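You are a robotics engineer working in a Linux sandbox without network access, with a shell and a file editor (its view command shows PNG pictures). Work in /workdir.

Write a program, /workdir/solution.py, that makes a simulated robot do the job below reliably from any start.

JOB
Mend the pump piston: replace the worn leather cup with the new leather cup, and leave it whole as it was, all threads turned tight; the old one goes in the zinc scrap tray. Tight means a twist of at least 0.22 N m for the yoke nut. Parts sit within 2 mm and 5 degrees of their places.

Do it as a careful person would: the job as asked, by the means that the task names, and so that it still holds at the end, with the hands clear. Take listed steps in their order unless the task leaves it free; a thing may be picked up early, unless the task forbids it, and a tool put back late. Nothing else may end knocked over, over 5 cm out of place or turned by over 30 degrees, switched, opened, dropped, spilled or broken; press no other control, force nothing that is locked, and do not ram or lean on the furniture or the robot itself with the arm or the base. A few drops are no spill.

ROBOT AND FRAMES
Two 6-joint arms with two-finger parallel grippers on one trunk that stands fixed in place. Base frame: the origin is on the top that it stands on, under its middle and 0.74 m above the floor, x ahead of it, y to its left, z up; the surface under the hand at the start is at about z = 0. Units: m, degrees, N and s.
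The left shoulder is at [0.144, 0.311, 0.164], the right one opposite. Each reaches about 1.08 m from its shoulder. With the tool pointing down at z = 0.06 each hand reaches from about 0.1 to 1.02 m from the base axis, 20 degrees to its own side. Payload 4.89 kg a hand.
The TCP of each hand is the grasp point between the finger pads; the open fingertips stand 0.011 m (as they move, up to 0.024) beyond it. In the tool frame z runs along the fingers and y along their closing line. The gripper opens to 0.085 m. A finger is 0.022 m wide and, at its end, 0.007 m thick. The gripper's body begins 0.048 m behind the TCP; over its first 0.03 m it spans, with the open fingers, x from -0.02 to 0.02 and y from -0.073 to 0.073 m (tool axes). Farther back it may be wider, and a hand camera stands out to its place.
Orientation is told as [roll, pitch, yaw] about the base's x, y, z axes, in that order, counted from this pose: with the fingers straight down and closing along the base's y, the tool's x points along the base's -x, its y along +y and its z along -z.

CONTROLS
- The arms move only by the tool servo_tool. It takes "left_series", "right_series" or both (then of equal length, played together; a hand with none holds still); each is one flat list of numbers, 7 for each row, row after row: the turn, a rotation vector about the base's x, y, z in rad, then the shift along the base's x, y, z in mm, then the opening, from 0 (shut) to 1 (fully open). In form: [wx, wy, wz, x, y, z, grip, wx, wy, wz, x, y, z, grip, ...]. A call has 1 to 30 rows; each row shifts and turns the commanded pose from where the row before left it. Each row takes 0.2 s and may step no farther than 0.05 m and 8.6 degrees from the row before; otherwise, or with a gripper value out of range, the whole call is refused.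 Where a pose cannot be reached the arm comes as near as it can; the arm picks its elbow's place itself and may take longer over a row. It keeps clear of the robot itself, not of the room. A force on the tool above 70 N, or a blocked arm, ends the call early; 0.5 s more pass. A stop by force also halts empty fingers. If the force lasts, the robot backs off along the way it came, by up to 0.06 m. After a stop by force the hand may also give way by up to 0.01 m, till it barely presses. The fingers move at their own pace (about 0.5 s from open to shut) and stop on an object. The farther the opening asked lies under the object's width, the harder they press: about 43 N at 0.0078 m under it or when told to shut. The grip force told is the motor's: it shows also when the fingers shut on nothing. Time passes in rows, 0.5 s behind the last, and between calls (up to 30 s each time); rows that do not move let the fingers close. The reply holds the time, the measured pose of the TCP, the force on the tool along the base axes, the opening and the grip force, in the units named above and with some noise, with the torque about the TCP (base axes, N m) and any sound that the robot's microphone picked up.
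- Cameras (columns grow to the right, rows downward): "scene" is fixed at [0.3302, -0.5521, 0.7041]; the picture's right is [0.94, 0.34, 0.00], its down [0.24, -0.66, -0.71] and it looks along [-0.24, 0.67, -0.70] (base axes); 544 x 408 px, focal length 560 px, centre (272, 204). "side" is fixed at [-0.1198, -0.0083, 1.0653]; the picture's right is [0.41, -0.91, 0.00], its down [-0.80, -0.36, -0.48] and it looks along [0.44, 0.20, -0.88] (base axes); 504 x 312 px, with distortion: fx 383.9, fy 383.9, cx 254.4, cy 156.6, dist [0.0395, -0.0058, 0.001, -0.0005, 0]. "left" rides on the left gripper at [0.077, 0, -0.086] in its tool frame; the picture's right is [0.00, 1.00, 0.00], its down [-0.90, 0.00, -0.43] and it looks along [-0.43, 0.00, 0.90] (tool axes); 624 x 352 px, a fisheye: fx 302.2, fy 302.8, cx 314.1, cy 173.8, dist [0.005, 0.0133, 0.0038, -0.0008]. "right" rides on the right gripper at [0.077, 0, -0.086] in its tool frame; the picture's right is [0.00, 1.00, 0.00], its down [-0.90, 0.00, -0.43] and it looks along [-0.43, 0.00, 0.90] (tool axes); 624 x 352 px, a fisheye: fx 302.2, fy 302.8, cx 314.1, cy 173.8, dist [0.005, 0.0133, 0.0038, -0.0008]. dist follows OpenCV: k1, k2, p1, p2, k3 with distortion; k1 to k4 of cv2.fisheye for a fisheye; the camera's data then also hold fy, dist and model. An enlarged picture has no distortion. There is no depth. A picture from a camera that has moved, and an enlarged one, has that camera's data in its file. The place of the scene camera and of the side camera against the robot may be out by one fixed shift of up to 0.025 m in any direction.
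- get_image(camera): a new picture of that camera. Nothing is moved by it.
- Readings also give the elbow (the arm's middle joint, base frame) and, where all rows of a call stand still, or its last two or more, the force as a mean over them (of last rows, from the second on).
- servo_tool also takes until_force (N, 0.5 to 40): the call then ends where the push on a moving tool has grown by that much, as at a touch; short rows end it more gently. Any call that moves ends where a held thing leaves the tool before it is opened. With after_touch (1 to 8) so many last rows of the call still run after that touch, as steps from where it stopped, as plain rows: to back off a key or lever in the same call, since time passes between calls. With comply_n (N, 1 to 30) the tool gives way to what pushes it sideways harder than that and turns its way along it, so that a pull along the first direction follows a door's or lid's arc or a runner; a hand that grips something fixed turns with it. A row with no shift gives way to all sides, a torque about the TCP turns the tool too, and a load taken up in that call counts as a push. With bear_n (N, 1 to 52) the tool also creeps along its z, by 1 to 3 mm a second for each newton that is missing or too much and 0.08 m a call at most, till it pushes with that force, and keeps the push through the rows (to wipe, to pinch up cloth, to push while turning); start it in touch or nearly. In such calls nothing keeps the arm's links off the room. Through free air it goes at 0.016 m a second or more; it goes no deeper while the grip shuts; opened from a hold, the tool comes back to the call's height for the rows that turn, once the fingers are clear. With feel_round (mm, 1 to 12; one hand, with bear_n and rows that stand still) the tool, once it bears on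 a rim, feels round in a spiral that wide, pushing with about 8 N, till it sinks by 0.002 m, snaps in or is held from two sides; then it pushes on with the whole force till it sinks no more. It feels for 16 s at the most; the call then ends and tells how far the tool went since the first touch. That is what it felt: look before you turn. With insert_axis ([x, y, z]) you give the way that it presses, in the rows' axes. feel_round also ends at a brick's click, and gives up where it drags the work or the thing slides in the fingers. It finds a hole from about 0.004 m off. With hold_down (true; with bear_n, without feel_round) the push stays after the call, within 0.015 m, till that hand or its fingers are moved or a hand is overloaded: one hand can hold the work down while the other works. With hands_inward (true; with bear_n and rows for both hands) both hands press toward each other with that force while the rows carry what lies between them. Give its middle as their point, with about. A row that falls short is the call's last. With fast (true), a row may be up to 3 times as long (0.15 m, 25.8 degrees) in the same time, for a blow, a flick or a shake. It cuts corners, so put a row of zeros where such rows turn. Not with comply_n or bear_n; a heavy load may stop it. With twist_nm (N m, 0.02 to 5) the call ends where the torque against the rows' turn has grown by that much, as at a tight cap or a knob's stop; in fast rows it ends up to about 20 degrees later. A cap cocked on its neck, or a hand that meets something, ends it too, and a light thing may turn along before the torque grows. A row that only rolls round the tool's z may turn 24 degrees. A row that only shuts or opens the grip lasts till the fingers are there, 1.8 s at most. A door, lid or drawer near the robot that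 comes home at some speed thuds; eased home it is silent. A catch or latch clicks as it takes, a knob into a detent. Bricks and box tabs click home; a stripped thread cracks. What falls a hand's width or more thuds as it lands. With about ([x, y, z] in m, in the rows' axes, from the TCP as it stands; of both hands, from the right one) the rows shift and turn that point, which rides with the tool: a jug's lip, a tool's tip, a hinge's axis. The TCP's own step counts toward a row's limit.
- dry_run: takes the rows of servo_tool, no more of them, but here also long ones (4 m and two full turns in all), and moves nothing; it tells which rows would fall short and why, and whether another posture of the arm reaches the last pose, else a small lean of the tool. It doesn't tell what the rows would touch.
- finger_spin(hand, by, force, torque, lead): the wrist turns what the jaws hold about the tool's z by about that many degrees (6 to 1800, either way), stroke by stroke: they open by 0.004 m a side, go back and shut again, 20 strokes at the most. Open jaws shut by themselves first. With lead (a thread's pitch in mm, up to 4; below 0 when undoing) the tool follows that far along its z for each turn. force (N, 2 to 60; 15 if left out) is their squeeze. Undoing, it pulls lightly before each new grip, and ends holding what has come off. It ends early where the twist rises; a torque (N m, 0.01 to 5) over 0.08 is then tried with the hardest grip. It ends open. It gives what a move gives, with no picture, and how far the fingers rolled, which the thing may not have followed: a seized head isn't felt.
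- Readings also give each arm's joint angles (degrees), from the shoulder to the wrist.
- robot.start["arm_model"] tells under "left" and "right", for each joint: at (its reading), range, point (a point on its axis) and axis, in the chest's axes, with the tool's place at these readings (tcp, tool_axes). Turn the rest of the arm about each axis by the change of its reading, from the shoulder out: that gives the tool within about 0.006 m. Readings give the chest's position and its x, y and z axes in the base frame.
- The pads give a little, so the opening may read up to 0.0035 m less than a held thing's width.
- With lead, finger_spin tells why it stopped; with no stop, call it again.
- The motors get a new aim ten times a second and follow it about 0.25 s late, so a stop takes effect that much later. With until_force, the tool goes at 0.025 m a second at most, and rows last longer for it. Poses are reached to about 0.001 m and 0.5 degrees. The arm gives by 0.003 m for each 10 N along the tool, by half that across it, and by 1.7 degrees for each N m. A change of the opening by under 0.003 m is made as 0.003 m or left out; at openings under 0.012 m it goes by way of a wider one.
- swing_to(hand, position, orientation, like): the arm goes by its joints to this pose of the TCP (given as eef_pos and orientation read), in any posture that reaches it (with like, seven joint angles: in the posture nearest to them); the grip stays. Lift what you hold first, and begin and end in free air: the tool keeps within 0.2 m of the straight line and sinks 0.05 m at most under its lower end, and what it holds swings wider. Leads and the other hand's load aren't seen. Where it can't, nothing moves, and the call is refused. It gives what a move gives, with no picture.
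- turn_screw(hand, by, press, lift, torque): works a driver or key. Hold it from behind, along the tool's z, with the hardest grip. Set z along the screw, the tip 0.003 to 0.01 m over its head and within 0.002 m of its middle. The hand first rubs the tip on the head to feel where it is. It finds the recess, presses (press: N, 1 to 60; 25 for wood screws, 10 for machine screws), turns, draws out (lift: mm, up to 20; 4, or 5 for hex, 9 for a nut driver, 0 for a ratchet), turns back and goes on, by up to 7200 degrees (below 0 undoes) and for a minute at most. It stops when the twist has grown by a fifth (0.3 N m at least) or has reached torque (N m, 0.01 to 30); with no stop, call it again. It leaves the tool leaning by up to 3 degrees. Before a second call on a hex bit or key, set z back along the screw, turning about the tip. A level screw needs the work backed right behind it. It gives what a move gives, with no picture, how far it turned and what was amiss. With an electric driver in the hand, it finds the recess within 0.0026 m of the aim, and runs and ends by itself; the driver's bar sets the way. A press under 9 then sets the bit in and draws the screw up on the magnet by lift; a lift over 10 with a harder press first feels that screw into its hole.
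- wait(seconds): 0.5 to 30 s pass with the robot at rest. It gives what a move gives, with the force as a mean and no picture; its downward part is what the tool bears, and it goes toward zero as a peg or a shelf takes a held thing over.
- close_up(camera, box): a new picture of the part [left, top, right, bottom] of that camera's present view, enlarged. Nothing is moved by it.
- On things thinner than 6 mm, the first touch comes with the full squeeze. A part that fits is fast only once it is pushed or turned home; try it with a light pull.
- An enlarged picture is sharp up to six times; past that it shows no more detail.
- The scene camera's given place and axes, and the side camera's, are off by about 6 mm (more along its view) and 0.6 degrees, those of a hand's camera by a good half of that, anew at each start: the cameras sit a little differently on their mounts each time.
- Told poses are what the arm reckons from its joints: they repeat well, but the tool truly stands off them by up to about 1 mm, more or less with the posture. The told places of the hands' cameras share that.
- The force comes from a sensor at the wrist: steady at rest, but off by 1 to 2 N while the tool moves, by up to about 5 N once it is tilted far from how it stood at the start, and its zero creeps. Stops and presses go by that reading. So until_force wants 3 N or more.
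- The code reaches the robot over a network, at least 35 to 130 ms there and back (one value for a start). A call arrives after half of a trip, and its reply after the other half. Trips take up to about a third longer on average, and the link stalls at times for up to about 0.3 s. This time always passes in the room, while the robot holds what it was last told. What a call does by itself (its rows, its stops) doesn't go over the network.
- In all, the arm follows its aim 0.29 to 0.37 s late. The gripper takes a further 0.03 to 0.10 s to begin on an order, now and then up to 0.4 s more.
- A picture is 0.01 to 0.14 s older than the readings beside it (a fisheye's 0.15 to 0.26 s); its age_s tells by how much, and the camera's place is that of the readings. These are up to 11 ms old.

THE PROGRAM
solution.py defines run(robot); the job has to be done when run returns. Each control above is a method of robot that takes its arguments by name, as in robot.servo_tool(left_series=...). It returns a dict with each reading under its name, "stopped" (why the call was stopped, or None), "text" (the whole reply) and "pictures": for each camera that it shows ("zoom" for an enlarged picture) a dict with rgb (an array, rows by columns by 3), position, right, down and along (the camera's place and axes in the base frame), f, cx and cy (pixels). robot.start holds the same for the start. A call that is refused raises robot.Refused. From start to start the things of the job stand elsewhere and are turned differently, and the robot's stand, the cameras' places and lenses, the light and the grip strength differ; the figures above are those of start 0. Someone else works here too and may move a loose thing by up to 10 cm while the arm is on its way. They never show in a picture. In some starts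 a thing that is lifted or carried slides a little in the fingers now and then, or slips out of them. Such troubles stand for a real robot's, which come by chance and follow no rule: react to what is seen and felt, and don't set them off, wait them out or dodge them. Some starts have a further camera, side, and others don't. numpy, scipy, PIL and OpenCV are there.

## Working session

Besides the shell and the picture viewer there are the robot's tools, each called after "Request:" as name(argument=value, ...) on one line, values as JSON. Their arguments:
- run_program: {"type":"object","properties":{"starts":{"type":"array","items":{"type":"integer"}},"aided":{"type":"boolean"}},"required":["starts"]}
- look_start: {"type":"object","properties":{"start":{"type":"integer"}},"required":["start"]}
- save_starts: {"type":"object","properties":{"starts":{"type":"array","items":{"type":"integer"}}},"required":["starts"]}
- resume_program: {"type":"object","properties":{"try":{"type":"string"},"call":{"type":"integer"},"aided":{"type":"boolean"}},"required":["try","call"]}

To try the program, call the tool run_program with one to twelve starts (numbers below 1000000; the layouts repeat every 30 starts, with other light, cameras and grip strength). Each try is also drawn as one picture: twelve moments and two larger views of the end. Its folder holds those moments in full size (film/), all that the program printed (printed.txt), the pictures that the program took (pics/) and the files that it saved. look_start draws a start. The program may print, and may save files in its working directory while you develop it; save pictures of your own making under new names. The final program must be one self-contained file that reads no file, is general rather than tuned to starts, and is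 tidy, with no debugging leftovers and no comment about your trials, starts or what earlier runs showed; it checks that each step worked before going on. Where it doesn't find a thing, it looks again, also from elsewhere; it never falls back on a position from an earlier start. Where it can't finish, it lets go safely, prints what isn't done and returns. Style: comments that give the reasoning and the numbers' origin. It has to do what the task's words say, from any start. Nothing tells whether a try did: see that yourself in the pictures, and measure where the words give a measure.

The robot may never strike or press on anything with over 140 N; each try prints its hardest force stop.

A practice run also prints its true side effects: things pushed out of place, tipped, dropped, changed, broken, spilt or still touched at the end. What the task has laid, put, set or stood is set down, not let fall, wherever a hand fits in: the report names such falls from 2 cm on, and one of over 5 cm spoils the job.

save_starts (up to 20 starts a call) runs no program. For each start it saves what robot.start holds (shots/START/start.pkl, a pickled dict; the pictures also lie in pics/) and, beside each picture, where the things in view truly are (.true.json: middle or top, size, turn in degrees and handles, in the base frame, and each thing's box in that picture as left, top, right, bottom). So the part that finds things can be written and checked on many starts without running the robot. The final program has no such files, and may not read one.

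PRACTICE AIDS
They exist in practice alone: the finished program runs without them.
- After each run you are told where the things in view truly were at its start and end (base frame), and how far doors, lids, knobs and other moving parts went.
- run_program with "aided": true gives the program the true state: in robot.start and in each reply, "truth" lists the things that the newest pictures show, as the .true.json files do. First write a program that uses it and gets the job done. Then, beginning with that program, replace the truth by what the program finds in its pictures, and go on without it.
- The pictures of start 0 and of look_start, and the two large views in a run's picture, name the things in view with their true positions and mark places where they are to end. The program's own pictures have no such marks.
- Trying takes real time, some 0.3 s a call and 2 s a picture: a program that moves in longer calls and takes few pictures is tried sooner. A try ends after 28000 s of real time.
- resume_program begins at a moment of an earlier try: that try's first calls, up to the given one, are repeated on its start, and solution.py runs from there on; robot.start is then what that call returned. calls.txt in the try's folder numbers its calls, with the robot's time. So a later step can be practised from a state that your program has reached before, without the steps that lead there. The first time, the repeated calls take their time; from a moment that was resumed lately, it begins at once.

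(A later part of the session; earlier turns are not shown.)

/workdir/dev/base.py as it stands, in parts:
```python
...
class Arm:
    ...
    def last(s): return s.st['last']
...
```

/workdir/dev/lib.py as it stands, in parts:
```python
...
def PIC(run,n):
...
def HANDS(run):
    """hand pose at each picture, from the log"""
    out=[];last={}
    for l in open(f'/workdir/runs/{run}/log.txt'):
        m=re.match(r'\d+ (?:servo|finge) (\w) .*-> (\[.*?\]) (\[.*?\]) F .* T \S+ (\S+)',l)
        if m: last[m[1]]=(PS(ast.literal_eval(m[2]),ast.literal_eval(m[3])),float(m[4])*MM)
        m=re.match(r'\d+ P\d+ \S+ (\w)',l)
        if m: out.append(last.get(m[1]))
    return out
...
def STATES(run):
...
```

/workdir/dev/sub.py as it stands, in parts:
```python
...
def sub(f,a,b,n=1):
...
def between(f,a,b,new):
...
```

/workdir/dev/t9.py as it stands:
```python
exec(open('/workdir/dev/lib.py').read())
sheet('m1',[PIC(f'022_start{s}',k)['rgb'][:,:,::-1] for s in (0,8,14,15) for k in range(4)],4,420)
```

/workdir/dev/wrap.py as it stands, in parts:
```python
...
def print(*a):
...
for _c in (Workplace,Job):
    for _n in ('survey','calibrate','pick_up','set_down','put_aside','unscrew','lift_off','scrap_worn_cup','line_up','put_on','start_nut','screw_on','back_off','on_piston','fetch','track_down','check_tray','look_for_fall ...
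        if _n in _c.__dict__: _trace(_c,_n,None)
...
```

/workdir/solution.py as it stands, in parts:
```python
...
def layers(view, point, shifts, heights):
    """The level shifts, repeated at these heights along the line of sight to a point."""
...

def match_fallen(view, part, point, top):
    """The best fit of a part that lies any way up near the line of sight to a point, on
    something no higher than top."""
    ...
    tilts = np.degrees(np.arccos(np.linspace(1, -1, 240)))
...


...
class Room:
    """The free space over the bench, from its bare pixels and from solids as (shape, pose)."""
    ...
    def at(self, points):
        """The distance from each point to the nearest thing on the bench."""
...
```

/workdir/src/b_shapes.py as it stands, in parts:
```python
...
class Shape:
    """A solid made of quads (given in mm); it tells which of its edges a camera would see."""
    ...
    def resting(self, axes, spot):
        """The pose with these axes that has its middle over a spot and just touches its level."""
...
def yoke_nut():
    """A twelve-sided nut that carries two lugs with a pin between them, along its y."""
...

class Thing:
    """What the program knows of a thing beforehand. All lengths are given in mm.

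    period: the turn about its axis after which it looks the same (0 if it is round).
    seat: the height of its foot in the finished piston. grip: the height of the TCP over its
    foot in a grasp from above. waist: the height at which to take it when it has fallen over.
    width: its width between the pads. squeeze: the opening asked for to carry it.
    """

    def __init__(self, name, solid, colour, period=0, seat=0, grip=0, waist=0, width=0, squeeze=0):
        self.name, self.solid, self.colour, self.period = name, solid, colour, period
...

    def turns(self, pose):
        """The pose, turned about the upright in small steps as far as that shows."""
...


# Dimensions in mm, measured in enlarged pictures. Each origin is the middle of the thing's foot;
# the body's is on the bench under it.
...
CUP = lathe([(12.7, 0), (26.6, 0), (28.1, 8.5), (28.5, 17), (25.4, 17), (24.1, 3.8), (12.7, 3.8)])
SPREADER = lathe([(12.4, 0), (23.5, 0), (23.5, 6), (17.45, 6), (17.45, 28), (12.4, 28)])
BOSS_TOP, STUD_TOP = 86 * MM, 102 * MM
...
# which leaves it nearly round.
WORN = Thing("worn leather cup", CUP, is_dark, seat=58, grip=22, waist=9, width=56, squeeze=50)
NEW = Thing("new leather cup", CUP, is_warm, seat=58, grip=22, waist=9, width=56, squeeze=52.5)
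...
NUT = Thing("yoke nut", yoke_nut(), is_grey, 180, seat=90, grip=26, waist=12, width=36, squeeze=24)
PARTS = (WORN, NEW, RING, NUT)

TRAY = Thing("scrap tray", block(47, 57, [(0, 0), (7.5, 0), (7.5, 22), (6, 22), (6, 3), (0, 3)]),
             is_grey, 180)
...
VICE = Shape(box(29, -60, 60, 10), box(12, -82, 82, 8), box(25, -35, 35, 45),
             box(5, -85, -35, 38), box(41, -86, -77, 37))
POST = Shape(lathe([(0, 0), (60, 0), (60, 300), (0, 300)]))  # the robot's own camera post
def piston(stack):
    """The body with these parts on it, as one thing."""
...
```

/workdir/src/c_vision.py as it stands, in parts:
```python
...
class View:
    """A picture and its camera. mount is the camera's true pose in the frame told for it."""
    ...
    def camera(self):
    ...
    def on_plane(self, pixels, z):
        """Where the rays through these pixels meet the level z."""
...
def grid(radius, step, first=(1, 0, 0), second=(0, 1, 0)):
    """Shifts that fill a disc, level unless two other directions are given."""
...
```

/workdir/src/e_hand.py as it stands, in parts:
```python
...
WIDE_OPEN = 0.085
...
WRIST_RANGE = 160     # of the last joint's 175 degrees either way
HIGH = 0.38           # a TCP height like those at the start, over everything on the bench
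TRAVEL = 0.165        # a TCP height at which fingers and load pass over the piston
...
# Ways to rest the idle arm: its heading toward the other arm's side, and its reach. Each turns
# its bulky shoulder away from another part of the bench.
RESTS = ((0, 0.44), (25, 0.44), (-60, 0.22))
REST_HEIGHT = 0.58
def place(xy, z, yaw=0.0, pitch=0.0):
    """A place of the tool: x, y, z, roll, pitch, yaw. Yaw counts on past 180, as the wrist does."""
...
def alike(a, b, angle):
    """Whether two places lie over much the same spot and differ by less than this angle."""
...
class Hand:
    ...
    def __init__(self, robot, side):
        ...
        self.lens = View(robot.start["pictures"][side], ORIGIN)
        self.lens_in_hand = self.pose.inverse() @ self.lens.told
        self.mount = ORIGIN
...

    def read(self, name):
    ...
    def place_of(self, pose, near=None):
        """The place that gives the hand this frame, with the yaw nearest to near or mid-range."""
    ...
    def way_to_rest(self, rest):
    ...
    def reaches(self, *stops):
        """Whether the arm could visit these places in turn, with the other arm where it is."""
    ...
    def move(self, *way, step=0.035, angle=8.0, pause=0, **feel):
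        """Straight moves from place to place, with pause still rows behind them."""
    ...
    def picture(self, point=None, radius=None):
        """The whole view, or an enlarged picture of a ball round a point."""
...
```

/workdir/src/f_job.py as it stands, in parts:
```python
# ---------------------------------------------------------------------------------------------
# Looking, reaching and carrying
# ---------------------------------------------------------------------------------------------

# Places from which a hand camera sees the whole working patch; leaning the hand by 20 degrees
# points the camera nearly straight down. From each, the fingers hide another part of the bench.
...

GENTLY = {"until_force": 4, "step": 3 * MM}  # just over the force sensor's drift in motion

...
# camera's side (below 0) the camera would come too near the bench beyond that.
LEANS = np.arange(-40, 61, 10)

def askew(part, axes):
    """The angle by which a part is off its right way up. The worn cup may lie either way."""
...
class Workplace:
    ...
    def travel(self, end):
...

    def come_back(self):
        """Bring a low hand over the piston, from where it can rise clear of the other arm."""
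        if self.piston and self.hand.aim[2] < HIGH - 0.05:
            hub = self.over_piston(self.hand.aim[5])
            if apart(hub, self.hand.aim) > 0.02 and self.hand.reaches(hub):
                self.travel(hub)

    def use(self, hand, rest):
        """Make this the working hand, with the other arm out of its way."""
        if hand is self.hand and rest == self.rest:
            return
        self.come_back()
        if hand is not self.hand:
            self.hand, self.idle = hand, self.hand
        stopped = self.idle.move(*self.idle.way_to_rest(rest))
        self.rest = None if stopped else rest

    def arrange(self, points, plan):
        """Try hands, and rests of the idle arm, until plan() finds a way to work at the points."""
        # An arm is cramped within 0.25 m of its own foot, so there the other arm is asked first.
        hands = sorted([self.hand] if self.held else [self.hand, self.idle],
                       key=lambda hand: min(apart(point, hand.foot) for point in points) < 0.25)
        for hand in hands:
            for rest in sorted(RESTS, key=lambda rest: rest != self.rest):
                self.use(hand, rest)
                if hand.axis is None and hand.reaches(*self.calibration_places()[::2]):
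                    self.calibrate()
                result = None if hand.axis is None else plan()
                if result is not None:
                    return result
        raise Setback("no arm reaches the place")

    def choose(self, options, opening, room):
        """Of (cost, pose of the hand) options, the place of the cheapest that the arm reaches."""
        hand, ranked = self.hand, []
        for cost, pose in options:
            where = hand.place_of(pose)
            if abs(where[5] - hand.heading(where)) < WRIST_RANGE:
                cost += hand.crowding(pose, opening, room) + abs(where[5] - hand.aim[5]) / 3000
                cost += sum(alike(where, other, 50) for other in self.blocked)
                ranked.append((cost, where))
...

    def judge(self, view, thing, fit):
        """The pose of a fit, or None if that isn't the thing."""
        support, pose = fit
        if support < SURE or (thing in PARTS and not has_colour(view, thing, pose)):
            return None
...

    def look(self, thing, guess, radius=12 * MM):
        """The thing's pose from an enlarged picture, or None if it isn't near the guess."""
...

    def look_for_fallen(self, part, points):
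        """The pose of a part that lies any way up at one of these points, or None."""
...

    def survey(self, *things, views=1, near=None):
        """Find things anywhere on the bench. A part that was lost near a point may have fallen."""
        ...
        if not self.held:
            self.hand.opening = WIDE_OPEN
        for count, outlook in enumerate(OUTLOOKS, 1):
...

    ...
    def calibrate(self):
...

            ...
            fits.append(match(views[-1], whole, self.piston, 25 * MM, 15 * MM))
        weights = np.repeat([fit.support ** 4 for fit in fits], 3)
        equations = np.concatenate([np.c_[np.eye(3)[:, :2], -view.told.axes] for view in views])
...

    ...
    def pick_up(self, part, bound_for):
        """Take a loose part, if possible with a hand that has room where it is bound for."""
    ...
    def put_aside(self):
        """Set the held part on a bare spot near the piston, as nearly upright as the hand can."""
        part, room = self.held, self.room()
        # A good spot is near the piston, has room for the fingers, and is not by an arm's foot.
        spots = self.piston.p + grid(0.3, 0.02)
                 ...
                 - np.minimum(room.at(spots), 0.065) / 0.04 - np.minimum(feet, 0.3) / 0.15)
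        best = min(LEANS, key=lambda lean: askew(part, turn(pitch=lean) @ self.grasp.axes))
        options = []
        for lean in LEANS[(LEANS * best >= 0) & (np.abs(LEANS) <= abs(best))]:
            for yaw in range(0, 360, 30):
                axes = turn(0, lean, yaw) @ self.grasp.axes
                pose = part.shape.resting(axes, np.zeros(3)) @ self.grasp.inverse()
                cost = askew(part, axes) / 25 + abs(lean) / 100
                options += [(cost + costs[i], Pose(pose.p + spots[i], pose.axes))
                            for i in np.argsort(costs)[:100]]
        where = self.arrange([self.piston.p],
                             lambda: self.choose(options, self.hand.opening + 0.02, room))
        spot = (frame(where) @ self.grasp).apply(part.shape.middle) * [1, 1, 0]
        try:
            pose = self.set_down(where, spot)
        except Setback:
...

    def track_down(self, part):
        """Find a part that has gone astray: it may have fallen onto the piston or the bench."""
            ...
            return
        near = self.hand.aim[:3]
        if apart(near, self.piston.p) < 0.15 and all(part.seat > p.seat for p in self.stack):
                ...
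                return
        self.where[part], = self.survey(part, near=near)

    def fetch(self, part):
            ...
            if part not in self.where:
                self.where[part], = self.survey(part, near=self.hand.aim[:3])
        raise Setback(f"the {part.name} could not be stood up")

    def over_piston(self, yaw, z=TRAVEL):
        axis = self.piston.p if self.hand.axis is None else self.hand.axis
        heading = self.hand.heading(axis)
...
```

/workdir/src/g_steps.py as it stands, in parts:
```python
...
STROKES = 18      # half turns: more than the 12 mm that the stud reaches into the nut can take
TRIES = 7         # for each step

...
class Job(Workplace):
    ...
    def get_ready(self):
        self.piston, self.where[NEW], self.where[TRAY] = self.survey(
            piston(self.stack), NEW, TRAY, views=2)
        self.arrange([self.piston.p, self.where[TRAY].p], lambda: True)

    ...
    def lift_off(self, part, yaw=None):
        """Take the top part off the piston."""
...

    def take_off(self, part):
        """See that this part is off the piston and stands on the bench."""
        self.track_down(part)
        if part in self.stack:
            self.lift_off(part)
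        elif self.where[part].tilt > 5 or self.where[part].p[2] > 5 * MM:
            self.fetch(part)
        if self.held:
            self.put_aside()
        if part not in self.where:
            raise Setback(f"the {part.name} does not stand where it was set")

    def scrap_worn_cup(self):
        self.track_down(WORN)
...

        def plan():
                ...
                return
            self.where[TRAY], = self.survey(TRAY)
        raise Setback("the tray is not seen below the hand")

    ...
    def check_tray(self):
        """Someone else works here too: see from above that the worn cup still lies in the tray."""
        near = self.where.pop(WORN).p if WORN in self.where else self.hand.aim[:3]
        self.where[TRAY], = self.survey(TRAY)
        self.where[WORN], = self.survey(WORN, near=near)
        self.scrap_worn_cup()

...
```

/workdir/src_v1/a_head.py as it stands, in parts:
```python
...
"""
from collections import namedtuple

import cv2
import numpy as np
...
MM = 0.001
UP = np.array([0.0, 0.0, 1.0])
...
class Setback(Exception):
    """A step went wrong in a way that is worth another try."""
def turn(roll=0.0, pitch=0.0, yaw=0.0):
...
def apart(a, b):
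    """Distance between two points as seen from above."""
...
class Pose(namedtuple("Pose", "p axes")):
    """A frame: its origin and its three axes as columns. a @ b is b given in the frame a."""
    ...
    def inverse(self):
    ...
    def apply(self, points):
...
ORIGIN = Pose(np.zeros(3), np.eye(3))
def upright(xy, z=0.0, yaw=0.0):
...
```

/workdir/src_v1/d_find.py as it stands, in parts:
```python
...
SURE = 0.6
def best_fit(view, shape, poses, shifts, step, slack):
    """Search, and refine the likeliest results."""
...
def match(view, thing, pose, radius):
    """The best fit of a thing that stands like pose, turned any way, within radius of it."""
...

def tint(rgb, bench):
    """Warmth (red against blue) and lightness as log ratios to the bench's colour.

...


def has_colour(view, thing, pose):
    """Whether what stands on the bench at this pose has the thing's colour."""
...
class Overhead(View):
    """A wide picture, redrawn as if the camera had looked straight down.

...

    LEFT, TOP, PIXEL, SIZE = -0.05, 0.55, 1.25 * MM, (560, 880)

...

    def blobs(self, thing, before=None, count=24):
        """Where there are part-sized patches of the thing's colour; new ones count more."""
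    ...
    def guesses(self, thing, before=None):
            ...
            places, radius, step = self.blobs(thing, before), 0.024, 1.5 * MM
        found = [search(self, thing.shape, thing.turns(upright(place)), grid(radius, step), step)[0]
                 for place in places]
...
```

View /workdir/pics/m1.png

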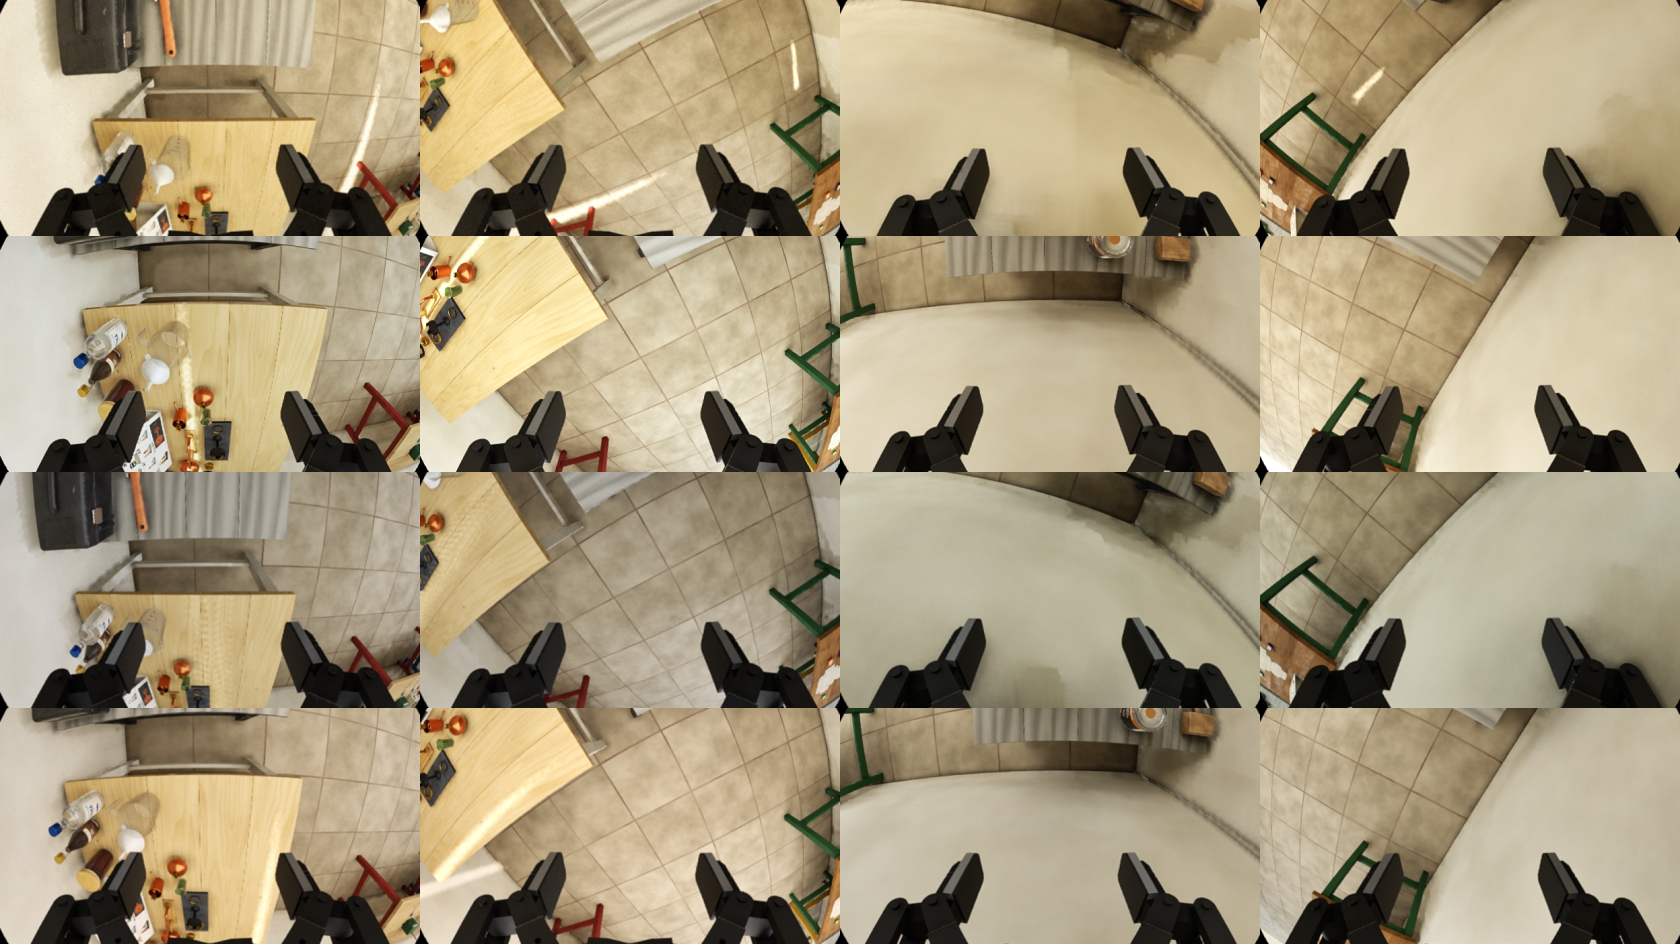

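```bash
cd /workdir && cp -r src src_v2 && cat > /tmp/ed.py <<'E'
exec(open('/workdir/dev/sub.py').read())
# ---- shapes
between('b_shapes.py','class Thing:','    def turns(','''class Thing:
    """A thing's model. period is the turn about its axis after which it looks the same."""

    def __init__(self, name, solid, colour, period=0):
        self.name, self.solid, self.colour, self.period = name, solid, colour, period
        self.shape = Shape(solid)
        self.height = self.shape.points[:, 2].max()
        self.radius = np.hypot(*self.shape.points[:, :2].T).max()

''')
sub('b_shapes.py','''# Dimensions in mm, measured''','''class Part(Thing):
    """A part of the piston. All lengths are given in mm.

    seat: the height of its foot in the finished piston. grip: the height of the TCP over its
    foot in a grasp from above. waist: the height at which to take it when it has fallen over.
    width: its width between the pads. squeeze: the opening asked for to carry it.
    tilts: the tilts at which its shape lets it lie on a level top.
    """

    def __init__(self, name, solid, colour, seat, grip, waist, width, squeeze, tilts, period=0):
        super().__init__(name, solid, colour, period)
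        self.seat, self.grip, self.waist = seat * MM, grip * MM, waist * MM
        self.width, self.squeeze, self.tilts = width * MM, squeeze * MM, tilts
        # Up to this tilt it rocks back onto its foot, as its weight lies below its middle.
        self.tipping = np.degrees(np.arctan2(self.radius, 0.45 * self.height))


# Dimensions in mm, measured''')
between('b_shapes.py','WORN = Thing(','PARTS =','''WORN = Part("worn leather cup", CUP, is_dark,
            seat=58, grip=22, waist=9, width=56, squeeze=50, tilts=(0, 90, 180))
NEW = Part("new leather cup", CUP, is_warm,
           seat=58, grip=22, waist=9, width=56, squeeze=52.5, tilts=(0, 90, 180))
RING = Part("spreader ring", SPREADER, is_warm,
            seat=62, grip=39, waist=23, width=35, squeeze=20, tilts=(0, 105, 180))
NUT = Part("yoke nut", yoke_nut(), is_grey, period=180,
           seat=90, grip=26, waist=12, width=36, squeeze=24, tilts=(0, 90, 113, 180))
''')
sub('b_shapes.py','PARTS = (WORN, NEW, RING, NUT)\n','')
# ---- find
between('d_find.py','def match_fallen','def tint','''def match_fallen(view, part, point, top=0.0):
    """The best fit of a part near the line of sight to a point: lying on the bench, or, if top
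    is given, any way up on or against something that high."""
    if top:  # 240 directions of its axis, spread over a ball by the golden angle: 13 degrees apart
        directions = zip(np.degrees(np.arccos(np.linspace(1, -1, 240))), 137.5 * np.arange(240))
        slack = (5, 5, 15, 10, 10, 10)
    else:
        directions = [(tilt, bearing) for tilt in part.tilts
                      for bearing in range(0, 360 if tilt % 180 else 30, 10)]
        slack = (5, 5, 1, 2, 2, 10)
    ray = view.camera.p - point
    spot = (point + ray * (0.02 - point[2]) / ray[2]) * [1, 1, 0]
    poses = [part.shape.resting(turn(0, tilt, bearing) @ turn(yaw=spin), spot)
             for tilt, bearing in directions for spin in range(0, part.period or 1, 30)]
    shifts = layers(view, point, grid(0.02, 2 * MM), np.arange(0, top + MM, 0.02))
    return best_fit(view, part.shape, poses, shifts, 2 * MM, slack, part.period, 16)


''')
sub('d_find.py','LEFT, TOP, PIXEL, SIZE = -0.05, 0.55, 1.25 * MM, (560, 880)','LEFT, TOP, PIXEL, SIZE = -0.1, 0.55, 1.25 * MM, (600, 880)')
between('d_find.py','    def blobs(','        found = [search','''    def peaks(self, evidence, height):
        """The points at this height where part-sized patches of evidence lie, the largest first."""
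        mass = ndimage.gaussian_filter(evidence * self.shown, 14 * MM / self.PIXEL)
        v, u = np.nonzero((mass == ndimage.maximum_filter(mass, 25)) & (mass > 0.01))
        return self.on_plane(np.c_[u, v][np.argsort(-mass[v, u])], height)

    def near(self, solids, margin):
        """The pixels within a margin of these solids, given as (shape, pose)."""
        covered = np.any([self.covered(shape, pose) for shape, pose in solids], axis=0)
        return ndimage.distance_transform_edt(~covered) * self.PIXEL <= margin

    def changes(self, earlier, known):
        """Where, but for the known solids, it differs from an earlier picture from this place."""
        now, then = (cv2.GaussianBlur(np.log((view.rgb + 10) / (view.bench + 10)), (0, 0), 1)
                     for view in (self, earlier))
        # The two may be shifted by 2 pixels, and differ by 6 % in grain and soft shadow.
        square = np.ones((5, 5))
        excess = np.maximum(now - cv2.dilate(then, square), cv2.erode(then, square) - now).max(-1)
        return self.peaks(np.clip(excess / 0.06 - 1, 0, 2) * ~self.near(known, 3 * MM), 0.015)

    def guesses(self, thing):
        """Poses at which the thing may stand upright on the bench, the likeliest first."""
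        if thing is TRAY:  # it has much the bench's colour, so its outline is sought everywhere
            places, radius, step = self.ground[56::112, 88::112].reshape(-1, 3), 0.1, 5 * MM
        else:  # patches of its colour that stand out from their surroundings
            local = cv2.medianBlur(self.rgb.astype(np.uint8), 81).astype(np.float32)
            contrast = np.minimum(np.hypot(*tint(self.rgb, local)) / 0.25, 1) ** 2
            evidence = contrast * thing.colour(self.warmth, self.lightness)
            places, radius, step = self.peaks(evidence, thing.shape.middle[2])[:24], 0.024, 1.5 * MM
''')
# ---- hand
sub('e_hand.py','RESTS = ((0, 0.44), (25, 0.44), (-60, 0.22))','RESTS = ((0, 0.44), (25, 0.25), (25, 0.44), (-60, 0.32))')
sub('e_hand.py','''# its bulky shoulder away from another part of the bench.''','''# its bulky shoulder away from another part of the bench, and all keep it over the bench.''')
# ---- workplace
between('f_job.py','# Places from which','GENTLY =','''# Places from which a hand camera sees the working patch; leaning the hand by 25 degrees would
# point the camera straight down. From each, fingers and tall things hide another part of the bench.
OUTLOOKS = [place(xy, HIGH, pitch=pitch) for xy, pitch in (
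    ((0.3, 0.05), 20), ((0.3, -0.1), 32), ((0.3, 0.13), 32), ((0.44, 0), 15), ((0.22, 0), 15))]

''')
sub('f_job.py','LEANS = np.arange(-40, 61, 10)','LEANS = np.arange(-40, 81, 10)')
between('f_job.py','    def come_back','    # Looking\n','''    def come_back(self):
        """Bring the hand over the piston, from where all the longer ways begin."""
        if self.piston:
            hub = self.over_piston(self.hand.aim[5])
            if np.linalg.norm((hub - self.hand.aim)[:3]) > 0.05 and self.hand.reaches(hub):
                self.travel(hub)

    def over_piston(self, yaw):
        axis = self.piston.p if self.hand.axis is None else self.hand.axis
        heading = self.hand.heading(axis)
        return place(axis, TRAVEL, np.clip(yaw, heading - 100, heading + 100))

    def use(self, hand, rest):
        """Make this the working hand, with the other arm out of its way."""
        if hand is self.hand and rest == self.rest:
            return
        self.come_back()
        if hand is not self.hand:
            self.use(self.hand, RESTS[0])  # any other rest may hang over the arm that is to rise
            self.hand, self.idle = hand, self.hand
        stopped = self.idle.move(*self.idle.way_to_rest(rest))
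        self.rest = None if stopped else rest

    def arrange(self, points, plan):
        """Try hands, and rests of the idle arm, until plan() finds a way to work at the points."""
        # An arm is cramped within 0.25 m of its own foot, so there the other arm is asked first.
        hands = sorted([self.hand] if self.held else [self.hand, self.idle],
                       key=lambda hand: min(apart(point, hand.foot) for point in points) < 0.25)
        for hand in hands:
            if hand.axis is None:
                self.use(hand, RESTS[0])
                self.calibrate()
                self.map_bench()
            for rest in sorted(RESTS, key=lambda rest: not (self.held and rest == self.rest)):
                self.use(hand, rest)
                if hand.aim[2] > TRAVEL + 0.05:
                    self.come_back()
                result = plan()
                if result is not None:
                    return result
        raise Setback("no arm reaches the place")

    def choose(self, options, opening, room):
        """Of (cost, pose of the hand) options, the place of the cheapest that the arm reaches."""
        hand, ranked, refused = self.hand, [], []
        crowdings = [hand.crowding(pose, opening, room) for _, pose in options]
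        limit = min(crowdings) + 5  # rather ask the other arm than squeeze in much more tightly
        for (cost, pose), crowding in zip(options, crowdings):
            where = hand.place_of(pose)
            if crowding < limit and abs(where[5] - hand.heading(where)) < WRIST_RANGE:
                cost += sum(alike(where, other, 50) for other in self.blocked)
                ranked.append((cost + crowding + abs(where[5] - hand.aim[5]) / 3000, where))
        for _, where in sorted(ranked, key=lambda item: item[0]):
            if not any(alike(where, other, 5 + len(refused) / 4) for other in refused):
                if hand.reaches(where):
                    return where
                refused.append(where)
        return None

    def solids(self, without=None):
        """The job's own things as (shape, pose)."""
        loose = [(thing.shape, pose) for thing, pose in self.where.items() if thing is not without]
        return [(VICE, upright(self.piston.p)), (piston(self.stack).shape, self.piston)] + loose

    def room(self, without=None):
        return Room(self.bare, [(POST, ORIGIN)] + self.solids(without))

''')
sub('f_job.py','''        if support < SURE or (thing in PARTS and not has_colour(view, thing, pose)):''','''        if support < sure or (isinstance(thing, Part) and not has_colour(view, thing, pose)):''')
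sub('f_job.py','def judge(self, view, thing, fit):','def judge(self, view, thing, fit, sure=SURE):')
between('f_job.py','    def look_for_fallen','        weights = np.repeat','''    def look_for_fallen(self, part, point):
        """The pose of a part that has fallen to this point, or None."""
        view = self.hand.picture(point, part.shape.radius + 0.025)
        fit = match_fallen(view, part, point)
        # Since something has appeared here, less support than usual will do for a plain pose.
        pose = self.judge(view, part, fit, SURE - 0.08)
        if fit.support < 0.7 and self.room().at(point[None])[0] < part.shape.radius:
            propped = match_fallen(view, part, point, STUD_TOP)
            gap = self.room().at(propped.pose.apply(part.shape.points)).min()
            if propped.support > fit.support + 0.05 and gap < 0.015:
                pose = self.judge(view, part, propped) or pose
        return pose

    def outlooks(self):
        """Go to each outlook in turn; yields its number and the picture taken there."""
        if self.hand.aim[2] < HIGH - 0.05:
            self.come_back()
        self.use(self.hand, RESTS[0])
        if not self.held:
            self.hand.opening = WIDE_OPEN
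        for number, outlook in enumerate(OUTLOOKS):
            if self.hand.reaches(outlook):
                self.travel(outlook)
                yield number, Overhead(self.hand.picture())

    def map_bench(self):
        """Note which of the bench is bare, and keep the pictures to compare later ones with."""
        for number, overhead in self.outlooks():
            if not self.hand.earlier:  # what was found before the calibration is a little off
                self.where = {thing: self.look(thing, pose, 0.02) or pose
                              for thing, pose in self.where.items()}
            self.hand.earlier[number] = overhead
            self.bare |= overhead.bare | overhead.near(self.solids(), 12 * MM)  # with shadows

    def sightings(self, thing):
        """Look for a thing in one likely place after the other; yields what each look finds."""
        for number, overhead in self.outlooks():
            for guess in overhead.guesses(thing)[:3]:
                yield self.look(thing, guess)
            if isinstance(thing, Part) and number in self.hand.earlier:
                known = self.solids(TRAY)[2:] + [(piston([WORN, RING, NUT]).shape, self.piston)]
                for point in overhead.changes(self.hand.earlier[number], known)[:3]:
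                    yield self.look_for_fallen(thing, point)
        if isinstance(thing, Part) and self.hand.earlier:  # it may hang askew on the piston
            self.come_back()
            yield self.look_for_fallen(thing, self.piston.p + STUD_TOP * UP)

    def find(self, thing):
        pose = next(filter(None, self.sightings(thing)), None)
        if pose is None:
            raise Setback(f"the {thing.name} is not to be seen")
        return pose

    def calibrate(self):
        """Learn how the camera sits on this hand, and where the piston's axis is.

        An error in the camera's place turns with the hand while the piston stays, so pictures
        from three sides and two heights tell the one from the other.
        """
        hand, whole, views, fits = self.hand, piston(self.stack), [], []
        hand.opening = WIDE_OPEN
        for z, yaw in ((0.21, 90), (TRAVEL, 90), (TRAVEL, 0), (TRAVEL, -90), (0.21, -90)):
            self.travel(place(self.piston.p, z, hand.heading(self.piston.p) + yaw))
            views.append(hand.picture(self.piston.apply(whole.shape.middle), 0.06))
            fits.append(match(views[-1], whole, self.piston, 25 * MM, 15 * MM))
''')
between('f_job.py','        best = min(LEANS, key','        where = self.arrange([self.piston.p],','''        best = min(LEANS, key=lambda lean: askew(part, turn(pitch=lean) @ self.grasp.axes))
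        options = []
        for lean, yaw in product(LEANS[(LEANS * best >= 0) & (np.abs(LEANS) <= abs(best))],
                                 range(0, 360, 30)):
            axes = turn(0, lean, yaw) @ self.grasp.axes
            tilt = askew(part, axes)
            pose = part.shape.resting(axes, np.zeros(3)) @ self.grasp.inverse()
            for i in np.argsort(costs)[:100]:
                cost = costs[i] + abs(lean) / 100 + min(tilt, part.tipping) / 25
                if tilt > part.tipping:  # it will lie again: leave room to take it the other way
                    again = Pose(pose.p + spots[i], turn(0, -40 * np.sign(best), yaw))
                    cost += 3 + 2 * (tilt > 125) + min(self.hand.crowding(again, opening, room), 3)
                options.append((cost, Pose(pose.p + spots[i], pose.axes)))
''')
sub('f_job.py','''        where = self.arrange([self.piston.p],
                             lambda: self.choose(options, self.hand.opening + 0.02, room))''','''        where = self.arrange([self.piston.p], lambda: self.choose(options, opening, room))''')
sub('f_job.py','''        part, room = self.held, self.room()
''','''        part, room, opening = self.held, self.room(), self.hand.read("opening") + 0.013
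''')
between('f_job.py','        near = self.hand.aim[:3]','            self.hand.opening = WIDE_OPEN','''        if apart(self.hand.aim, self.piston.p) < 0.1 and all(part.seat > p.seat for p in self.stack):
''')
sub('f_job.py','self.where[part], = self.survey(part, near=near)','self.where[part] = self.find(part)')
sub('f_job.py','self.where[part], = self.survey(part, near=self.hand.aim[:3])','self.where[part] = self.find(part)')
between('f_job.py','\n    def over_piston(self, yaw, z=TRAVEL)',None,'\n')
sub('a_head.py','from collections import namedtuple\n','from collections import namedtuple\nfrom itertools import product\n')
# ---- steps
sub('g_steps.py','''        self.piston, self.where[NEW], self.where[TRAY] = self.survey(
            piston(self.stack), NEW, TRAY, views=2)
''','''        self.piston = self.find(piston(self.stack))
        self.where = {thing: self.find(thing) for thing in (NEW, TRAY)}
''')
sub('g_steps.py','self.where[TRAY], = self.survey(TRAY)','self.where[TRAY] = self.find(TRAY)',5)
sub('g_steps.py','''        near = self.where.pop(WORN).p if WORN in self.where else self.hand.aim[:3]
''','''        self.where.pop(WORN, None)
''')
sub('g_steps.py','self.where[WORN], = self.survey(WORN, near=near)','self.where[WORN] = self.find(WORN)')
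between('g_steps.py','    def take_off','    def scrap_worn_cup','''    def take_off(self, part):
        """See that this part is off the piston and lies on the bench, out of the way."""
        self.track_down(part)
        if part in self.stack:
            self.lift_off(part)
        elif min(apart(self.where[part].p, pose.p) for pose in (self.piston, self.where[TRAY])) < 0.07:
            self.pick_up(part, self.piston.p)
        if self.held:
            self.put_aside()
        if part not in self.where:
            raise Setback(f"the {part.name} does not stand where it was set")

''')
sub('g_steps.py','TRIES = 7         # for each step','TRIES = 12        # for each step')
E
python /tmp/ed.py && sed -i "s/'survey',/'find','map_bench',/" dev/wrap.py && ./mk.sh && cat > dev/t10.py <<'E'
exec(open('/workdir/dev/lib.py').read())
import sys
def overheads(run):
    out=[];truth={}
    for l in open(f'/workdir/runs/{run}/log.txt'):
        m=re.match(r'\d+ P(\d+) get_image (\w+)',l)
        if m: out.append([int(m[1]),m[2],dict(truth)]); last=out[-1]
        elif re.match(r'\d+ ',l): last=None
        m=re.match(r' +TRUE (.*?) (\[.*?\]) (\S+) (\S+)',l)
        if m:
            truth[m[1]]=(np.array(ast.literal_eval(m[2])),m[4])
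            if last: last[2]=dict(truth)
    return out
ims=[]
for s in (14,15,16,30,37,43):
    r=f'020_start{s}'; H=HANDS(r); S=STATES(r)[1]; h=[x for x in S['hands'] if x['side']=='right'][0]
    def O(k):
        v=View(PIC(r,k),h['mount']); v.told=H[k][0]@h['lens_in_hand']; return Overhead(v)
    ref=O(0); seen=set()
    for k,side,tr in overheads(r)[1:]:
        if side!='right' or np.linalg.norm(H[k][0].p-H[0][0].p)>0.005: continue
        key=str([(v[0].round(2).tolist()) for v in tr.values()])
        if key in seen: continue
        seen.add(key)
        o=O(k); pts=o.changes(ref,[(piston([WORN,RING,NUT]).shape,S['piston'])])[:6]
        lab=[]
        for p in pts:
            n=min(tr,key=lambda n:apart(tr[n][0],p)); d=apart(tr[n][0],p)
            lab.append(f"{n.split()[0]}:{d*1000:.0f}/{tr[n][1]}" if d<0.04 else f"({p[0]:.2f},{p[1]:.2f})")
        print(s,k,*lab)
E
python dev/t10.py
```

```text
1574 solution.py
14 12 yoke:17/90 (0.60,0.53) (0.64,0.53) (0.32,0.07) (0.27,-0.01) (0.27,0.11)
14 23 yoke:20/90 (0.35,-0.12) (0.60,-0.10) (0.60,-0.16) (0.60,0.53) (0.24,-0.07)
14 35 yoke:17/0 (0.48,-0.16) (0.51,-0.17) (0.64,0.53) (0.64,0.46) (0.56,0.52)
14 40 yoke:14/90 (0.58,0.53) (0.35,-0.11) (0.50,-0.41) (0.60,-0.12) (0.43,-0.03)
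14 106 spreader:7/105 (0.51,-0.18) yoke:17/0 (0.49,-0.48) (0.64,0.53) (0.48,0.51)
15 12 new:9/0 (0.22,-0.10) yoke:11/113 spreader:37/0 (0.30,-0.11) (0.58,-0.53)
15 24 (0.22,-0.10) new:9/0 yoke:9/113 (0.55,-0.38) (0.58,-0.47) (0.50,-0.23)
15 42 new:9/0 (0.22,-0.10) spreader:3/180 yoke:17/0 (0.27,-0.47) (0.27,0.32)
15 62 (0.22,-0.10) new:9/0 spreader:2/105 yoke:17/0 (0.49,0.13) (0.52,0.01)
15 88 (0.22,-0.10) new:9/0 worn:3/0 spreader:1/0 yoke:15/0 (0.49,0.13)
15 97 worn:15/0 (0.22,-0.10) new:9/0 spreader:2/0 yoke:17/0 (0.49,0.13)
15 101 worn:15/0 (0.22,-0.10) new:7/0 spreader:2/0 yoke:17/0 (0.49,0.13)
15 118 worn:15/0 (0.22,-0.10) (0.49,0.13) (0.52,0.01) (0.64,-0.05) (0.55,0.12)
16 12 yoke:6/113 (0.57,0.50) (0.43,0.07) (0.43,0.45) (0.52,0.42) (0.27,0.20)
30 12 (0.10,0.12) new:13/0 yoke:29/90 (0.54,-0.19) (0.61,0.53) (0.56,-0.40)
37 12 yoke:14/90 (0.64,0.53) (0.57,-0.19) (0.64,-0.53) (0.64,-0.42) (0.59,0.30)
43 12 yoke:3/90 (0.64,-0.43) (0.49,-0.32) (0.56,-0.40) (0.59,-0.47) (0.60,-0.53)
43 80 spreader:7/105 (0.64,0.21) yoke:18/0 (0.47,0.06) (0.49,-0.10) (0.52,-0.10)
43 103 worn:2/0 spreader:7/0 (0.64,0.21) yoke:22/0 (0.47,0.06) (0.45,0.02)
43 112 worn:9/0 (0.32,0.19) new:8/180 spreader:6/0 (0.64,0.21) yoke:18/0
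43 124 worn:11/0 spreader:6/0 (0.31,0.18) new:9/0 (0.64,0.21) yoke:18/0
43 137 worn:10/0 (0.32,0.19) (0.64,0.21) yoke:20/0 (0.45,0.02) (0.47,0.06)
43 146 worn:10/0 (0.32,0.19) (0.64,0.21) (0.45,0.02) (0.47,0.06) (0.44,-0.07)
```

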